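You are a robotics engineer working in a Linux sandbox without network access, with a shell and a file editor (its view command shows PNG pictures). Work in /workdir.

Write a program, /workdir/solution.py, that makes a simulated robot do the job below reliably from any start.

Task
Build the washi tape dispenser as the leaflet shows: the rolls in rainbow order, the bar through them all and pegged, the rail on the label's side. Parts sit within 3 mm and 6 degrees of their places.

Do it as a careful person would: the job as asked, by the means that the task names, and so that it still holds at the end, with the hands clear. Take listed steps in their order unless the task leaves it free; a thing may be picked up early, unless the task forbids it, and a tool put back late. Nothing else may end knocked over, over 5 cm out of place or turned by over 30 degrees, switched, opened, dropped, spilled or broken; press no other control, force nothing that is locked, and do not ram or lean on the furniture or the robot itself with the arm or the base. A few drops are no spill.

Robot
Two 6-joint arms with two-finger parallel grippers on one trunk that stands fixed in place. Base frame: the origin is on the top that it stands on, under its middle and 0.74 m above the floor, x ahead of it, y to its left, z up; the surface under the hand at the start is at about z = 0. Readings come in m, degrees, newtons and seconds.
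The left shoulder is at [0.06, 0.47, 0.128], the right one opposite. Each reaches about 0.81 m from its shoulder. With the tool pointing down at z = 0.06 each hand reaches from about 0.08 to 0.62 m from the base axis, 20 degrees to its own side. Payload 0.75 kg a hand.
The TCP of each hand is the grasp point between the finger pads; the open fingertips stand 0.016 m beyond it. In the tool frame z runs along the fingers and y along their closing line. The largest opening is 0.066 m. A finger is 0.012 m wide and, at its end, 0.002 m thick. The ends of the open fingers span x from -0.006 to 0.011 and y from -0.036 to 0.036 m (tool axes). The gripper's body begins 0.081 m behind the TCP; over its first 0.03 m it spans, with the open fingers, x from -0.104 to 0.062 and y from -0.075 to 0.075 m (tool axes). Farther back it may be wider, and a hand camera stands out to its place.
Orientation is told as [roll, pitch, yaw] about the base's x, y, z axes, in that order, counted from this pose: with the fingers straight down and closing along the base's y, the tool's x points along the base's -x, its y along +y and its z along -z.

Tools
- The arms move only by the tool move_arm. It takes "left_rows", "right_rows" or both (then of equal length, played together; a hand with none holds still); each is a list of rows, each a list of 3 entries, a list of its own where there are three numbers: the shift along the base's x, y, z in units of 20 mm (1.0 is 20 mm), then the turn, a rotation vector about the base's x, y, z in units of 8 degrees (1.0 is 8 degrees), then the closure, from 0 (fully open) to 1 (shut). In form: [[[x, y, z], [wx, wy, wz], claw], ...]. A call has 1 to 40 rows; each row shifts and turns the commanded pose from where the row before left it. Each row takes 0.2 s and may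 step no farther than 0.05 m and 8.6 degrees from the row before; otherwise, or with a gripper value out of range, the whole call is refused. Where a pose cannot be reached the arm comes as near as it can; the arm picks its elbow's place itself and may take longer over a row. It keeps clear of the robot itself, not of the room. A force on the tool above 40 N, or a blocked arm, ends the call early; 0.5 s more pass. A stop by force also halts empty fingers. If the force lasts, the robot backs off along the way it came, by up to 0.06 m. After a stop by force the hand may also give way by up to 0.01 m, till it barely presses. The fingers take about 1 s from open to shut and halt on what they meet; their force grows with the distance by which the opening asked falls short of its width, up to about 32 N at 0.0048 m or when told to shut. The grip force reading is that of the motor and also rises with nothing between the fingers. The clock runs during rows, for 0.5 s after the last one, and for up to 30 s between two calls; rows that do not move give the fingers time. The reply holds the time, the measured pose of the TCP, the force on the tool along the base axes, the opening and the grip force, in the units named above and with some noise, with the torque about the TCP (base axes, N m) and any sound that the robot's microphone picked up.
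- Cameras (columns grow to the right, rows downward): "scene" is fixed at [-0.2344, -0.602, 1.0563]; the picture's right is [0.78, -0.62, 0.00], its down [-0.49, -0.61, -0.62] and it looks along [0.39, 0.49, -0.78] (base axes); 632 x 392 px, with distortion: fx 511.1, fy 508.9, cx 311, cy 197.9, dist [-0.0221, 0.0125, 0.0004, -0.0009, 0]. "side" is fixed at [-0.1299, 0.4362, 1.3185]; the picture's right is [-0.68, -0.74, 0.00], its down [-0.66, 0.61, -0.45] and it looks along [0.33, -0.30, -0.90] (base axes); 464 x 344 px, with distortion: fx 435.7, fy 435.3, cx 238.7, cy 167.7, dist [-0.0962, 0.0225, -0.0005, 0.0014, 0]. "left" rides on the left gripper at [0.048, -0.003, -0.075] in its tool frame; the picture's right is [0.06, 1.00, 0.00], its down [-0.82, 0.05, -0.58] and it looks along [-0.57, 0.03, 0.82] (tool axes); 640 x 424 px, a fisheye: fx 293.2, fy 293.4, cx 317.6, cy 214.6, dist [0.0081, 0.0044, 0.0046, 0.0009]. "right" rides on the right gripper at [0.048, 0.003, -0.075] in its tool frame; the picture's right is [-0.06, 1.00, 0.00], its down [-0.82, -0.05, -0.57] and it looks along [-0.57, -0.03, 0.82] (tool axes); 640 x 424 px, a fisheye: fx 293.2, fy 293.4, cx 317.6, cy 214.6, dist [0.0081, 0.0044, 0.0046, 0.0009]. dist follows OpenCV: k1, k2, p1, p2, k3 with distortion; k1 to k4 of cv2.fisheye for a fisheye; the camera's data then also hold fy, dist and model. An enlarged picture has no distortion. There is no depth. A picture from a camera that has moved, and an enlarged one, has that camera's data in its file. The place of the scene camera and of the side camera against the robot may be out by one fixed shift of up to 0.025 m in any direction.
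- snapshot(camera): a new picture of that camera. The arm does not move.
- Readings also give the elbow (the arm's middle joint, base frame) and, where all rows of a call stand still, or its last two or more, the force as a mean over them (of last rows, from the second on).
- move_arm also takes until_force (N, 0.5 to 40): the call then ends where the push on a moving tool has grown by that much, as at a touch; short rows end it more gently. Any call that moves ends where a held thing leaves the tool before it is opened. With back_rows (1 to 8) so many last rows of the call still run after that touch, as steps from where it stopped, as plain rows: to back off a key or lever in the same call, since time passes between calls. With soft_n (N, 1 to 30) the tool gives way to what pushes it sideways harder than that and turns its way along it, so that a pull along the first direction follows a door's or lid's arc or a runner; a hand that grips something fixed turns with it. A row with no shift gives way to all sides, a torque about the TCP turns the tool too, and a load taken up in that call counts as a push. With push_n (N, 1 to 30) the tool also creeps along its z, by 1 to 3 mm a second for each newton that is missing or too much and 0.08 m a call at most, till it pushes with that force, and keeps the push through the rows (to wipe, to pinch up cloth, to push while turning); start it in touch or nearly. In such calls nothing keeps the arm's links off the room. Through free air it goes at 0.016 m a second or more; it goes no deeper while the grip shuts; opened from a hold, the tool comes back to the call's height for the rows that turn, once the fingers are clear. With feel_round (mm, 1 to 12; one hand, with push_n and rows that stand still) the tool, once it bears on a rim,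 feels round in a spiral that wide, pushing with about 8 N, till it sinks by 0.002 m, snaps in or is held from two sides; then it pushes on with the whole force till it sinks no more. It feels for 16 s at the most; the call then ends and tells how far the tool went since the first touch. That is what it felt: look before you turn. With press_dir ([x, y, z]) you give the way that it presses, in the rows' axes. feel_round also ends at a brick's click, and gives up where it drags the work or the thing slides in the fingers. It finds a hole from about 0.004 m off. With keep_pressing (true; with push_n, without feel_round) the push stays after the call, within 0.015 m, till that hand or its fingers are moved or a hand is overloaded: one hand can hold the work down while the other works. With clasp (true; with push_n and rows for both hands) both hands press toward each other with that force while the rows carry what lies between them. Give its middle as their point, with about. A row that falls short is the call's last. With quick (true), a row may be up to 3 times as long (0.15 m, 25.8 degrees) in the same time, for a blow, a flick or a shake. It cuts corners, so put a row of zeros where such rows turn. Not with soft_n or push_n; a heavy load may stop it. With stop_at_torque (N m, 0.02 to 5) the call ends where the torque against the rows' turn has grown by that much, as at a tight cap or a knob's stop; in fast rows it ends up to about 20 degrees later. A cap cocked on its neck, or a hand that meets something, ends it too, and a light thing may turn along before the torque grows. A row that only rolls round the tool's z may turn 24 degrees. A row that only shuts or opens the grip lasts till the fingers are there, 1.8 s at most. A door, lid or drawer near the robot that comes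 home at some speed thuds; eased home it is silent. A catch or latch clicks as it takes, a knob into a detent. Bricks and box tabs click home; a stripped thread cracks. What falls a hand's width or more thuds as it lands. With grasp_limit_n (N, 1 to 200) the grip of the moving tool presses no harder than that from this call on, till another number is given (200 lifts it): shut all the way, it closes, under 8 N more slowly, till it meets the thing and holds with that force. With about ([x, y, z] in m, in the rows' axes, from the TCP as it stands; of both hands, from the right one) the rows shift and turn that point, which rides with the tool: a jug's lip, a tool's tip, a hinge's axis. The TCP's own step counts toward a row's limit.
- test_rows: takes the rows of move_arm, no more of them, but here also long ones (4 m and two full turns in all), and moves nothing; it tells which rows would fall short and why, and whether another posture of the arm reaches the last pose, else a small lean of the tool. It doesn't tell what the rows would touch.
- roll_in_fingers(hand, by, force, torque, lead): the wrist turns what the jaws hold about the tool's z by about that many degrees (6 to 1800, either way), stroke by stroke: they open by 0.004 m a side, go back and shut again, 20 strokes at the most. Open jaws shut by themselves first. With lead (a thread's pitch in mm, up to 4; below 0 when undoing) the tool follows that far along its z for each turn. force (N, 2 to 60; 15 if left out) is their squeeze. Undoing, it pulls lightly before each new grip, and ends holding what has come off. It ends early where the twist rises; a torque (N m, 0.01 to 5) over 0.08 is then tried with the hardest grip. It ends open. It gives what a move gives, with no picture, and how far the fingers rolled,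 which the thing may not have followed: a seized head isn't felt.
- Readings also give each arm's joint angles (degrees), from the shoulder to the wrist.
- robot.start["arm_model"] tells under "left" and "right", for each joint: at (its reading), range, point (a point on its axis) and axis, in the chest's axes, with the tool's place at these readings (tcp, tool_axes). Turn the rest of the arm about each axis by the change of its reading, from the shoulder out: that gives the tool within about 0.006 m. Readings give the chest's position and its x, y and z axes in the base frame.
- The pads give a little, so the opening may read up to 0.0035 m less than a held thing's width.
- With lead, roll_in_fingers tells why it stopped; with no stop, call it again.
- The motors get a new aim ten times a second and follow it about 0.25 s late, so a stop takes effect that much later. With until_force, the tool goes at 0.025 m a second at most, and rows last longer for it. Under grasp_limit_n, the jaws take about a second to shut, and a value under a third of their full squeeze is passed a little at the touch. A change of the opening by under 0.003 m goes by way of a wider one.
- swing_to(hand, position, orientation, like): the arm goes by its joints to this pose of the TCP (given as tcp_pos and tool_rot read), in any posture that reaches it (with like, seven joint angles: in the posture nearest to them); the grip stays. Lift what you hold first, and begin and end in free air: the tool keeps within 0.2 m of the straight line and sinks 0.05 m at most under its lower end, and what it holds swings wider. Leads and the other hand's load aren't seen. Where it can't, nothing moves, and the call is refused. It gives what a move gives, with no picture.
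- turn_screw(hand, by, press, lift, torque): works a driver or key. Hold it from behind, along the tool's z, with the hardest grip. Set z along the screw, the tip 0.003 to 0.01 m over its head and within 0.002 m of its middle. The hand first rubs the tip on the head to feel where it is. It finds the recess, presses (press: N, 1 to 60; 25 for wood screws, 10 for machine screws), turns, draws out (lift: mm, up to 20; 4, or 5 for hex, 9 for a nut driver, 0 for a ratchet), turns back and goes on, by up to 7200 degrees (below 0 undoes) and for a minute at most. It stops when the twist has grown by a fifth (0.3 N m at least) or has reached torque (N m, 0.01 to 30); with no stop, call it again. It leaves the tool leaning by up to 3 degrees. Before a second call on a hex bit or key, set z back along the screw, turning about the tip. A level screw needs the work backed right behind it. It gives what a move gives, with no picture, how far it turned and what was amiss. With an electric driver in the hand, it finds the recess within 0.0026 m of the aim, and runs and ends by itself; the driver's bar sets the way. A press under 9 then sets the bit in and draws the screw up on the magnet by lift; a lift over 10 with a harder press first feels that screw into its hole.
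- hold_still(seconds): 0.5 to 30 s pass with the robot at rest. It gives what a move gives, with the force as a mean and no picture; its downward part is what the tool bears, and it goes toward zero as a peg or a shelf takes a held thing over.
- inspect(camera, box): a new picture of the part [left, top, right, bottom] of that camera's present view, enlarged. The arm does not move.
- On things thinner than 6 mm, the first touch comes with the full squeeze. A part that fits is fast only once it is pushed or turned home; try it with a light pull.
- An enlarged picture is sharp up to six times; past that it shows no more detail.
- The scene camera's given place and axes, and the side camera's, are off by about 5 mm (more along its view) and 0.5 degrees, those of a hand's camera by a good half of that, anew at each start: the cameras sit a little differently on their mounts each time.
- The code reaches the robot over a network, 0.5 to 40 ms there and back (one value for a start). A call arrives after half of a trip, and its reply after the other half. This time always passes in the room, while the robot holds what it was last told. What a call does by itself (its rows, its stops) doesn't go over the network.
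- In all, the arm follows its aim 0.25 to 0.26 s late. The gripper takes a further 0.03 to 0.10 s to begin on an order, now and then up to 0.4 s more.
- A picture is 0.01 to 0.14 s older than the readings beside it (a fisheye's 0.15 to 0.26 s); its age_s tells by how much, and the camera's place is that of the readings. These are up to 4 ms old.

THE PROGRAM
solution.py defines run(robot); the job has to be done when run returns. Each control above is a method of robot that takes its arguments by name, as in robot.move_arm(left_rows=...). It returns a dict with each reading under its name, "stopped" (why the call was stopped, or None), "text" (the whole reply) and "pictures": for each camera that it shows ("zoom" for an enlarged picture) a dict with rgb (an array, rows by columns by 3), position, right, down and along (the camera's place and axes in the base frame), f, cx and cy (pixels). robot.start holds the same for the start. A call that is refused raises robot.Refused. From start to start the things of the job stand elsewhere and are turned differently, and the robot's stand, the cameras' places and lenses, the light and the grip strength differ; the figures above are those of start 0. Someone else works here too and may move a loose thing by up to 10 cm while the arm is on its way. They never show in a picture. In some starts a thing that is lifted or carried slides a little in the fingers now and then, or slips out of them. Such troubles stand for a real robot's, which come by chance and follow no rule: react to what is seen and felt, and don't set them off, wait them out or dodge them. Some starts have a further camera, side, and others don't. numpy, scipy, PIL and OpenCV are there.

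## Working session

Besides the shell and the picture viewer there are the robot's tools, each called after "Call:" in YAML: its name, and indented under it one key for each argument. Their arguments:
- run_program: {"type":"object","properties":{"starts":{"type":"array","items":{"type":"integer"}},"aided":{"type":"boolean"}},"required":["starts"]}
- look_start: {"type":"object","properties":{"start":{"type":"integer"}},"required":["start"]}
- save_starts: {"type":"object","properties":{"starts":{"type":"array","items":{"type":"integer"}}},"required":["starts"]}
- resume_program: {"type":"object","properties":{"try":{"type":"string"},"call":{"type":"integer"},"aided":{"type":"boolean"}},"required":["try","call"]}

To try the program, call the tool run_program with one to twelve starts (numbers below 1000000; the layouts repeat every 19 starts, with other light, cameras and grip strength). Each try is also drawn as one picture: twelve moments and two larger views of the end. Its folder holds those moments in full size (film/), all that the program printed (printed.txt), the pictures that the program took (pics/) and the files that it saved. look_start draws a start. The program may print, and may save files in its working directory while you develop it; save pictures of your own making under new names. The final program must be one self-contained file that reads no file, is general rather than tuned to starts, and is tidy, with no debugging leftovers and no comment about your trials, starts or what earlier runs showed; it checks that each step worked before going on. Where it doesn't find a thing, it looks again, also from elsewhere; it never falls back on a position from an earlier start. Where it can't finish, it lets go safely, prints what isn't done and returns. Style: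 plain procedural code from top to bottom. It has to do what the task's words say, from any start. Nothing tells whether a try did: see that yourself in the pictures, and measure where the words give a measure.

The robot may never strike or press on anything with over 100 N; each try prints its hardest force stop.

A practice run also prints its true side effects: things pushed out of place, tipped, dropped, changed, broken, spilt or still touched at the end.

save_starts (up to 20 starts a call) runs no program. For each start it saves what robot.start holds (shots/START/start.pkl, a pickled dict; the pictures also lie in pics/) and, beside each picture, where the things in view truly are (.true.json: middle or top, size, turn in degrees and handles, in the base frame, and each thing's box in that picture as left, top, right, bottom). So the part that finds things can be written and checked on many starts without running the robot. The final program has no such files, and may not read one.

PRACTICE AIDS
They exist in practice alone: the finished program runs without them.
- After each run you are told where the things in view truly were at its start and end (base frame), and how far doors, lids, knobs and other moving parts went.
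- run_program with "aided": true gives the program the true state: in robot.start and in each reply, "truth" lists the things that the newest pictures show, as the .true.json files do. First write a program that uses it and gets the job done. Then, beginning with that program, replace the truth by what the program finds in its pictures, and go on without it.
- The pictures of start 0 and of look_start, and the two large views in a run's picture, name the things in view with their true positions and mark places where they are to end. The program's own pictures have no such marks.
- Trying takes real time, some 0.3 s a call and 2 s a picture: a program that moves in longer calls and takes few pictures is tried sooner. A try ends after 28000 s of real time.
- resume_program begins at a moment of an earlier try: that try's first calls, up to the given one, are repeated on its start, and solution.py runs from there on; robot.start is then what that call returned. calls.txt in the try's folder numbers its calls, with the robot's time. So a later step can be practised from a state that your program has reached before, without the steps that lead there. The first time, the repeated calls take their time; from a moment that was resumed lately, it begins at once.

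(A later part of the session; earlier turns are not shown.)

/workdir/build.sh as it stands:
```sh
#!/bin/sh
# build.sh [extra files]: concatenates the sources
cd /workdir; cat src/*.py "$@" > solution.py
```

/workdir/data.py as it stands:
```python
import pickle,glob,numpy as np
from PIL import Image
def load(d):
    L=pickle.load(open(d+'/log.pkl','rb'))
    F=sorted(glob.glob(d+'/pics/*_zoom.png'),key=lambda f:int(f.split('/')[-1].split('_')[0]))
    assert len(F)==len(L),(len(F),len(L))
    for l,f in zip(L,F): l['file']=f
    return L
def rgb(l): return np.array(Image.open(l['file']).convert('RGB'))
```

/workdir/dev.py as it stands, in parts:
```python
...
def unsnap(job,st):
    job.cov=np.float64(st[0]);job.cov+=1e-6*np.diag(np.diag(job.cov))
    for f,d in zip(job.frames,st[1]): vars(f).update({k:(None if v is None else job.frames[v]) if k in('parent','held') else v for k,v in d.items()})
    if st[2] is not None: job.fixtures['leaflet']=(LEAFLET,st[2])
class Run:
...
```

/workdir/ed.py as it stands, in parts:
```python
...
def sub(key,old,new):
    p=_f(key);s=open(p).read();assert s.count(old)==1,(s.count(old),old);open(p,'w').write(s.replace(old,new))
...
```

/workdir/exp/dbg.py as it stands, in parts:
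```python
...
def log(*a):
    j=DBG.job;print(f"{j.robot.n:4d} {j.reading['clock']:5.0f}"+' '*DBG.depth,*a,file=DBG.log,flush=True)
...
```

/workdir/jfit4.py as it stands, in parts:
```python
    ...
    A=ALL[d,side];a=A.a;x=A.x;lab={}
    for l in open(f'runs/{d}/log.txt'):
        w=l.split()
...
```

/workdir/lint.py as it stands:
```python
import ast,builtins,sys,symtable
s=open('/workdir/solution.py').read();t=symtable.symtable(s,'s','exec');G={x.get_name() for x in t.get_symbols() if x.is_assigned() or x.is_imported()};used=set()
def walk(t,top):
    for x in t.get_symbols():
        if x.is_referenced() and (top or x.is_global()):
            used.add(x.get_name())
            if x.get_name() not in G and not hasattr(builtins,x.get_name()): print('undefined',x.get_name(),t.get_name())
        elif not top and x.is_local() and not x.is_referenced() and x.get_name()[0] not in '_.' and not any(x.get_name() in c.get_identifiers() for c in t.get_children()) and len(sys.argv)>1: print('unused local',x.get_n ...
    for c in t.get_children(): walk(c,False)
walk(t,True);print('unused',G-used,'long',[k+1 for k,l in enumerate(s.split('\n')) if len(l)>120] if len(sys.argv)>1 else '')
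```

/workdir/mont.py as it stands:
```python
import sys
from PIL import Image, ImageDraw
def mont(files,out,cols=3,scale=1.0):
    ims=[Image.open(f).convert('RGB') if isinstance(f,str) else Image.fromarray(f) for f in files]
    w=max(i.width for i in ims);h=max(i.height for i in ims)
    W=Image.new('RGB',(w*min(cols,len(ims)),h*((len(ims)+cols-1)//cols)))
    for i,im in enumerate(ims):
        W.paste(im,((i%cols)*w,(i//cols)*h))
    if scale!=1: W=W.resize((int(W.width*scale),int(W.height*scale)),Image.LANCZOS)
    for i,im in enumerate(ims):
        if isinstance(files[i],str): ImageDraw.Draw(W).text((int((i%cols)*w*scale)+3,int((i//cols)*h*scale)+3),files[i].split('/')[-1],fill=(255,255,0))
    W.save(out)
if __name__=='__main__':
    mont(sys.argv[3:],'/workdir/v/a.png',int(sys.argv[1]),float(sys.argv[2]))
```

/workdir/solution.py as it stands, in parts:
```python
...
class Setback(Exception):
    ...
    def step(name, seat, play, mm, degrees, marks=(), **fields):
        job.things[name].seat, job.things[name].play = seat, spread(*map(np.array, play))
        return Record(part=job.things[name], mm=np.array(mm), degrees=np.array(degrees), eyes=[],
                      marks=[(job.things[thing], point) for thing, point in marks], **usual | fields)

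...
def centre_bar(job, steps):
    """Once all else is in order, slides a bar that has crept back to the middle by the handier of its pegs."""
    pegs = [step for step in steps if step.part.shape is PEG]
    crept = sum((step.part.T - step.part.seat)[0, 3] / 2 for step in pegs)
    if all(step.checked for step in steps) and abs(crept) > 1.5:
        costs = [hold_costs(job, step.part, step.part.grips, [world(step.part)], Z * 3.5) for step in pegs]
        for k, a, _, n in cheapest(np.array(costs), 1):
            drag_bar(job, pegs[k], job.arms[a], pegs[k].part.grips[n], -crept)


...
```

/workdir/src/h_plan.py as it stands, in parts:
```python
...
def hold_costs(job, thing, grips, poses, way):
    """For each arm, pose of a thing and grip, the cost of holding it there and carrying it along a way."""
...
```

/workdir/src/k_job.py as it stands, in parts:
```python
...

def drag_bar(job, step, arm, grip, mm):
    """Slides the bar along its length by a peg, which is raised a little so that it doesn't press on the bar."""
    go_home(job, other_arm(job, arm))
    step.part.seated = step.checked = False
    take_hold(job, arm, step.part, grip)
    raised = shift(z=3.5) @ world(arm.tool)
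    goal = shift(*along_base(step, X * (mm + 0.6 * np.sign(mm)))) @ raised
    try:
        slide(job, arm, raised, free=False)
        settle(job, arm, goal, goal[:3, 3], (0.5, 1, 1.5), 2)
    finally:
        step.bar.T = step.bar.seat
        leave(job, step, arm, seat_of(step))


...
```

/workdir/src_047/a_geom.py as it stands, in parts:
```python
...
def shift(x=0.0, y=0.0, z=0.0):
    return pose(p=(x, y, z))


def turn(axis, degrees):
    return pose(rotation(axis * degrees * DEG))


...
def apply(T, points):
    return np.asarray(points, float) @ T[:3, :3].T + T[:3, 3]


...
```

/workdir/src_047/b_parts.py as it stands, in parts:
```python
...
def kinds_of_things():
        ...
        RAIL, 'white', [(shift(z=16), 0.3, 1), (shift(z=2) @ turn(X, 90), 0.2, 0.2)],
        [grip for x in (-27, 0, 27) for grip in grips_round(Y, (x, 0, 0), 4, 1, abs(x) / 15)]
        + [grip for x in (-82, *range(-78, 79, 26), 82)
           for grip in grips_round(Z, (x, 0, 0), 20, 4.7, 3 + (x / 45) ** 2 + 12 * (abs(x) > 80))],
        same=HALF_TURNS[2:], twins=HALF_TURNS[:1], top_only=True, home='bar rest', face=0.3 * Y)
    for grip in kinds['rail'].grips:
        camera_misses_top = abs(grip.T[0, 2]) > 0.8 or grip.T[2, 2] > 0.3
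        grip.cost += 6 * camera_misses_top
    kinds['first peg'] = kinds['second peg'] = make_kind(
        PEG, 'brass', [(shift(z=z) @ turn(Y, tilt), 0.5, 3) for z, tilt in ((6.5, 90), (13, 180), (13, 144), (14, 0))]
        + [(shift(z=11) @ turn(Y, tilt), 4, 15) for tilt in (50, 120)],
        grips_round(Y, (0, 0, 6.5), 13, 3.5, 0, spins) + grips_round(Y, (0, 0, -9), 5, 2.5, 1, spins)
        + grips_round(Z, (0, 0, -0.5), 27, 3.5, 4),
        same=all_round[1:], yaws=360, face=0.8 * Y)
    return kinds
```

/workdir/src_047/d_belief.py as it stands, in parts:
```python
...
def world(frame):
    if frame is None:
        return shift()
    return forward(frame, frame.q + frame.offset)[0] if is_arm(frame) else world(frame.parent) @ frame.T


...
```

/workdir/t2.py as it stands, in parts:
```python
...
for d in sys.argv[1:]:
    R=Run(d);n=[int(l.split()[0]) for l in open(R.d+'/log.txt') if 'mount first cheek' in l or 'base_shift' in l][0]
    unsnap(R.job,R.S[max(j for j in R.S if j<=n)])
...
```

View /workdir/v/a.png

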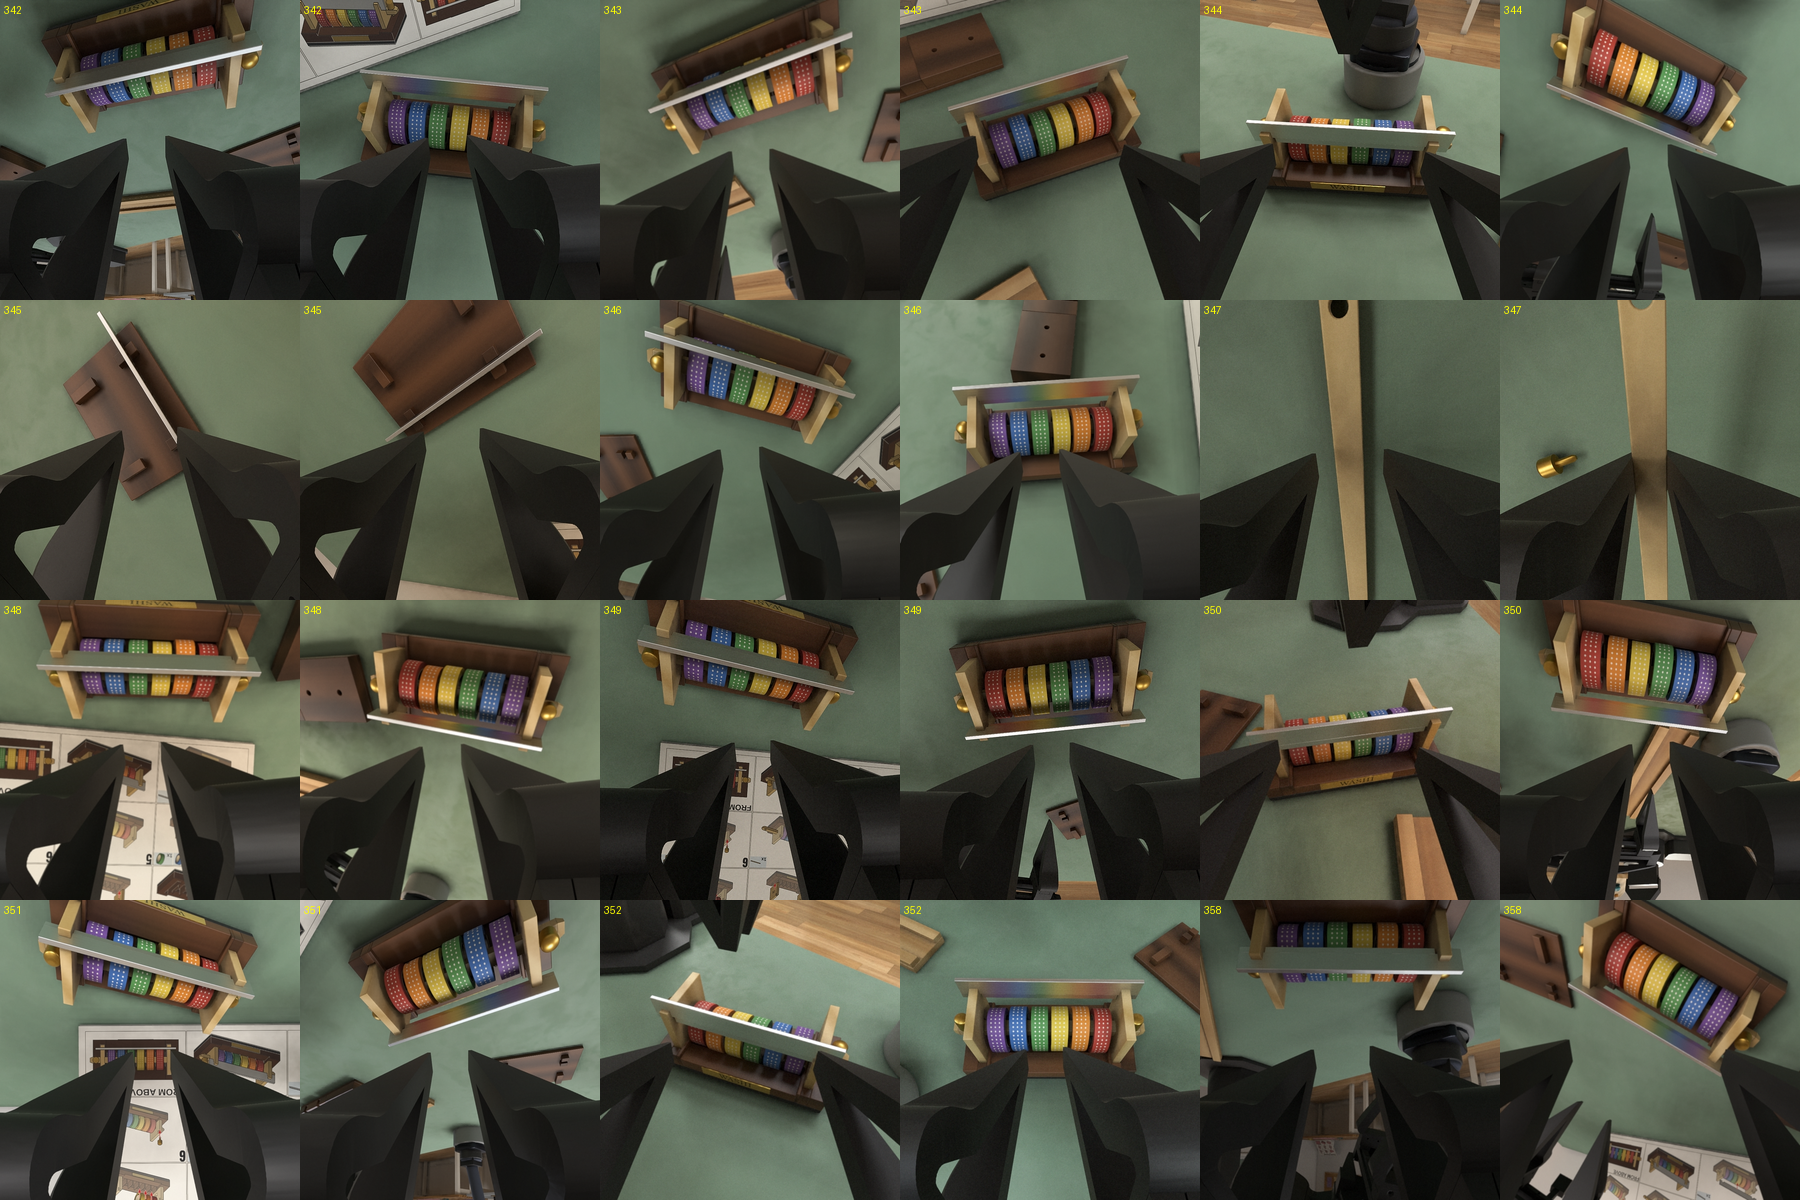

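```bash
cd /workdir && cat > t3.py <<'E'
from dev import *
for d in sorted(glob.glob('runs/*/states.pkl')):
    d=d.split('/')[1]
    if int(d[:3])<31 or 'DONE rail' not in open(f'runs/{d}/log.txt').read(): continue
    R=Run(d);job=R.job;unsnap(job,R.S[max(R.S)])
    tr={}
    for n,kw,r in R.C[-60:]:
        T=r.get('truth') or []
        if any('base' in t['name'] for t in T) and any('spindle' in t['name'] for t in T): tr=T
    if not tr: continue
    b=next(t for t in tr if 'base' in t['name']);f=lambda t:apply(turn(Z,-b['yaw']),1000*np.subtract(t['centre'],b['centre']))[0]
    pe=[f(t) for t in tr if 'peg' in t['name']];pe=sorted(pe)
    print(d,'belief',np.array([(job.things[n].T-job.things[n].seat)[0,3] for n in('first peg','second peg','bar')]).round(1),'truth',np.array([p-79.1*np.sign(p) for p in pe]+[f(t) for t in tr if 'spindle' in t['name']]).round(1),open(R.d+'/log.txt').read().count('drag_bar'))
E
./py t3.py; tail -75 runs/047_start344/calls.txt | awk '{printf "%s:%s ", $1, substr($4,1,1)}'
```

```text
031_start107 belief [-0.1 -0.1  0.4] truth [0.4 0.3 1. ] 0
031_start111 belief [1.3 0.4 1.2] truth [1.6 1.3 0.8] 0
031_start112 belief [1.9 0.1 0.8] truth [2.  0.7 1.9] 0
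031_start76 belief [-0.9 -1.2 -1. ] truth [-1.4 -1.2 -1.7] 0
031_start77 belief [1.5 1.9 2.3] truth [1.1 0.9 2. ] 0
031_start80 belief [-1.  -1.5 -1. ] truth [-1.3 -0.9 -1.2] 0
031_start81 belief [ 1.2 -0.1  1.3] truth [1.7 0.5 1.3] 0
031_start82 belief [-0.4 -1.1 -0.6] truth [-1. -2. -1.] 0
031_start83 belief [0.2 0.9 0.1] truth [ 0.6 -0.5  0. ] 0
031_start85 belief [1.  0.6 1. ] truth [-0.2  0.7  0. ] 0
031_start86 belief [-0.1  0.1  0.2] truth [-0.3  0.3  0. ] 0
031_start87 belief [-0.   0.6 -0.1] truth [-0.4  0.6 -0.3] 0
033_start205 belief [0.7 1.3 1.1] truth [0.8 1.4 0.9] 0
034_start205 belief [-0.   0.8  0.5] truth [0.8 1.  1.4] 0
035_start208 belief [ 0.9 -0.1 -0. ] truth [ 1.1  0.9 -0. ] 0
037_start218 belief [0.4 0.6 0.2] truth [0.5 0.5 1. ] 0
037_start225 belief [-0.5  0.1 -0.2] truth [-0.8  0.9  0. ] 0
037_start244 belief [-0.2 -0.9 -1. ] truth [-0.5 -0.2 -0.8] 0
037_start263 belief [ 0.9  0.1 -0. ] truth [ 0.1 -0.2 -0.8] 0
040_start218 belief [ 0.8  1.8 -0. ] truth [1.5 1.4 1.2] 0
041_start218 belief [0.9 1.9 0.1] truth [1.2 1.4 1.9] 0
044_start313 belief [ 0.7 -0.7  0.5] truth [ 1.  -0.5 -0.2] 0
045_start304 belief [-0. -2. -0.] truth [-0.2  0.5  0. ] 1
046_start304 belief [0.8 0.5 0.2] truth [0.3 1.  0. ] 1
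048_start347 belief [0.9 0.3 0.6] truth [0.6 0.6 0.9] 0
768:m 769:m 770:m 771:h 772:i 773:m 774:m 775:h 776:i 777:i 778:m 779:m 780:h 781:i 782:i 783:m 784:h 785:i 786:i 787:m 788:m 789:m 790:m 791:m 792:m 793:m 794:m 795:m 796:m 797:m 798:m 799:m 800:m 801:m 802:m 803:m 804:m 805:m 806:h 807:i 808:i 809:m 810:m 811:m 812:m 813:m 814:m 815:m 816:m 817:m 818:m 819:m 820:m 821:h 822:i 823:i 824:m 825:h 826:i 827:i 828:m 829:m 830:h 831:i 832:i 833:m 834:h 835:i 836:m 837:h 838:i 839:m 840:s 841:m 842:s 
```

```bash
cd /workdir && cat pv.py | head -20; ./py pv.py 047_start344 760 1111 3 225
```

```text
# pv.py run t0 t1 [every] [size]: montage of the program's pictures between two robot times
import sys,glob
from PIL import Image,ImageDraw
d=glob.glob(f'/workdir/runs/*{sys.argv[1]}')[-1];t0,t1=map(float,sys.argv[2:4]);ev=int((sys.argv+['1'])[4]);S=int((sys.argv+['200','200'])[5])
I=[(int(l.split()[0]),float(l.split()[1])) for l in open(d+'/calls.txt') if l.split()[-1]=='inspect']
F=sorted(glob.glob(d+'/pics/*_zoom.png'),key=lambda f:int(f.split('/')[-1].split('_')[0]))
P=[(c,t,f) for (c,t),f in zip(I,F) if t0<=t<=t1][::ev];n=1600//S
W=Image.new('RGB',(n*S,S*((len(P)+n-1)//n)))
for k,(c,t,f) in enumerate(P):
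    W.paste(Image.open(f).resize((S,S)),(k%n*S,k//n*S));ImageDraw.Draw(W).text((k%n*S+2,k//n*S+2),f'{c} {t:.0f}s p{f.split("/")[-1][:-9]}',fill=(255,255,0))
W.save('/workdir/v/a.png');print(len(P))
27
```

View /workdir/v/a.png

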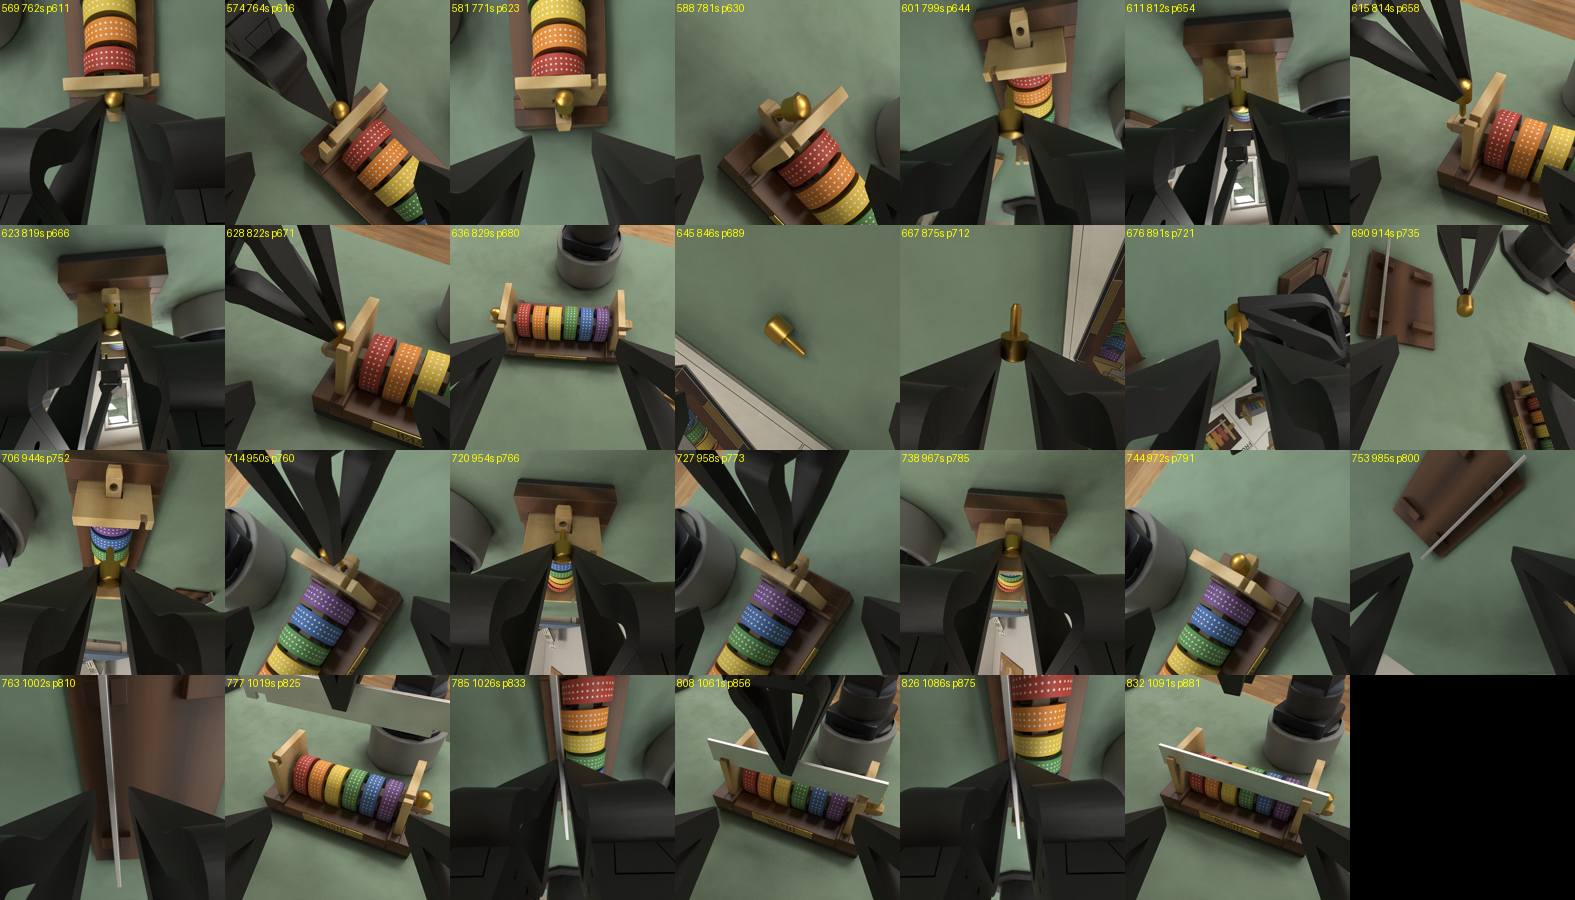

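```bash
cd /workdir && cat > t4.py <<'E'
from dev import *
best={}
for d in sorted(glob.glob('runs/*/states.pkl')):
    d=d.split('/')[1];L=open(f'runs/{d}/log.txt').read()
    if int(d[:3])>=25 and 'DONE rail' in L: best[int(d.split('start')[1])%19]=d
for k in sorted(best):
    R=Run(best[k]);job=R.job;unsnap(job,R.S[max(R.S)]);out=[]
    for rail in (False,True):
        job.things['rail'].found=rail
        for dx in (2.4,-2.4):
            for n in ('first peg','second peg','bar'): job.things[n].T=shift(dx)@job.things[n].seat
            out.append(np.array([hold_costs(job,s.part,s.part.grips,[world(s.part)],Z*3.5).min() for s in R.steps[9:11]]).round(1))
    print(k,best[k],*out)
E
./py t4.py
```

```text
0 046_start304 [7.  2.3] [1.8 8.4] [9.9 4.9] [4.5 inf]
1 031_start77 [3.3 1.8] [1.8 4. ] [9.3 3.4] [4.  9.3]
2 025_start78 [3.4 2.2] [1.8 6.8] [9.3 4.1] [4.1 inf]
3 025_start79 [3.5 1.8] [1.8 3.4] [11.  3.] [3.  9.3]
4 031_start80 [8.8 1.8] [2.6 3.3] [inf 3.8] [5.2 9.5]
5 048_start347 [4.5 1.8] [1.8 6.2] [12.5  3.7] [3.1 inf]
6 031_start82 [3.4 1.8] [1.8 4. ] [13.1  3.1] [3.1 9.3]
7 031_start83 [5.  1.8] [2.3 3.4] [10.  3.] [3.1 9.3]
8 025_start65 [3.4 3.4] [ 1.8 16.8] [14.   7.5] [ 3. inf]
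9 044_start313 [5.1 1.8] [1.8 4.9] [inf 3.2] [4.2 9.3]
10 031_start86 [5.9 2.5] [1.8 5.7] [15.  18.7] [3.3 inf]
11 031_start87 [4.2 1.8] [1.8 4.7] [11.9  3.2] [3.3 9.3]
12 031_start107 [3.3 1.8] [1.8 7. ] [9.3 4.7] [3.1 inf]
13 025_start70 [6.9 4.4] [1.8 8.5] [13. inf] [3.3 inf]
14 025_start71 [3.3 2.4] [1.8 5. ] [9.3 3.2] [3.  9.3]
15 034_start205 [10.3  1.8] [1.9 6.2] [inf 3.3] [9.5 9.6]
16 037_start263 [3.5 1.8] [1.8 3.9] [9.5 3. ] [ 4.1 11.6]
17 031_start112 [6.4 1.8] [1.8 3.3] [inf 3.1] [4.9 9.3]
18 035_start208 [3.6 1.8] [1.8 3.4] [12.  3.] [3.  9.3]
```

```bash
cd /workdir && python3 ed.py spread track set_joints is_sure is_good
```

```text
def spread(mm, degrees):
    """A covariance of a pose from its standard deviations."""
    return np.diag(np.r_[np.ones(3) * mm, np.ones(3) * degrees * DEG] ** 2)

def track(job, view, thing):
    """Corrects a thing's pose from a view if it fits well. Returns the fit, or None if the view can't tell."""
    T, H = relative(job, thing, view.arm.camera)
    if not in_frame(view, apply(T, thing.shape.points)).any():
        return None
    blockers, best, (usual, worst) = blockers_of(job, view, thing), None, slacks_of(job, thing)
    size = thing.shape.radius if thing.parent is None else min(thing.shape.radius, 32)
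    for slack, farthest in [(usual, 80)] + [(usual, 12)] * thing.is_part + [(worst, 80)]:
        fit = fit_edges(job, view, thing, T, H @ job.cov @ H.T + slack, blockers, farthest)
        if fit is None or fit.length < max(0.8 * size, 1.3 * np.median(thing.shape.high - thing.shape.low) - 4):
            break
        fit.slack = slack
        best = fit if best is None or is_better(fit, best) else best
        if best.strain < 20 and (is_good(best) and best.support > 0.85 or best.length < 1.5 * size):
            break
    if is_good(best):
        loosen(job, thing, best.slack)
        absorb(job, H, best, thing.rough)
        if thing.seated:
            draw_to_seat(job, thing)
        return best
    return best if best is not None and best.length > 2 * thing.shape.radius else None

def set_joints(job, arm, q):
    """Takes new joint readings; the hand's bend is forgotten as the posture changes."""
    keep = np.exp(-0.004 - np.linalg.norm(q - arm.q) / (60 * DEG))
    at, arm.q = arm.tool.at, q
    arm.tool.T = nudge(keep * step_of(arm.tool.T))
    job.cov[at] *= keep
    job.cov[:, at] *= keep
    job.cov[at, at] += (1 - keep ** 2) * BEND

def is_sure(part, fits):
    """Whether some fit is beyond doubt. A peg needs a closer one, as its head looks much alike however it lies."""
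    return any(is_good(fit) and fit.support > (0.77 if part.shape is PEG else 0.63) for fit in fits)

def is_good(fit):
    return fit is not None and fit.support > 0.55 and fit.colour > 0.22 + 1.4 * max(0.72 - fit.support, 0)
```

```bash
cd /workdir && python3 ed.py slacks_of draw_to_seat absorb
```

```text
def slacks_of(job, thing):
    """How far a thing may have shifted unseen: as a rule, and at the worst."""
    for arm in job.arms:
        if thing.parent is arm.tool:
            return [grip_doubt(arm, thing, (0.4, 0.05, 0.4), (0.3, 0.8, 0.2)),
                    grip_doubt(arm, thing, (4, 0.3, 4), (2, 9, 2))]
    if thing.seated:
        return [0.1 * thing.play, thing.play]
    swing = np.degrees(4 / thing.shape.radius)
    if thing.parent is not None:
        return [spread(0.3, 0.1 * swing), spread(3, swing)]
    return [level_doubt(thing, (0.2, 0.2, 0.02), (0.02, 0.02, 0.12)),
            spread(5, swing) if thing.astray else level_doubt(thing, (5, 5, 0.1), (0.1, 0.1, swing))]

def draw_to_seat(job, thing):
    """Keeps the belief in a seated part within the play of its seat."""
    information = 0.1 * np.linalg.inv(thing.play)
    absorb(job, relative(job, thing, thing.parent)[1],
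           Record(information=information, pull=information @ step_of(inverse(thing.T) @ thing.seat)))

def absorb(job, H, fit, rough=0):
    """Corrects the state by a measurement in information form; rough is the error that its model adds."""
    across = job.cov @ H.T
    gain = across @ np.linalg.inv(fit.information @ (H @ across + rough) + np.eye(6))
    step = gain @ fit.pull
    job.cov -= gain @ fit.information @ across.T
    job.cov = (job.cov + job.cov.T) / 2
    for frame in job.frames:
        if is_arm(frame):
            frame.offset = frame.offset + step[frame.at]
        else:
            frame.T = frame.T @ nudge(step[frame.at])
```

```bash
cd /workdir && python3 - <<'E'
from ed import *
sub('k',"""    crept = sum((step.part.T - step.part.seat)[0, 3] / 2 for step in pegs)
    if all(step.checked for step in steps) and abs(crept) > 1.5:""","""    offsets = sorted(((step.part.T - step.part.seat)[0, 3] for step in pegs), key=abs)
    crept = np.average(offsets, weights=(1, 3)) if len(pegs) == 2 else 0
    if all(step.checked for step in steps) and abs(crept) > 1.6:""")
E
./build.sh && ./py lint.py a | tail -1; awk 'length>120' solution.py; cp -r src src_051
```

```text
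unused {'run', 'FINGERTIP'} long []
```

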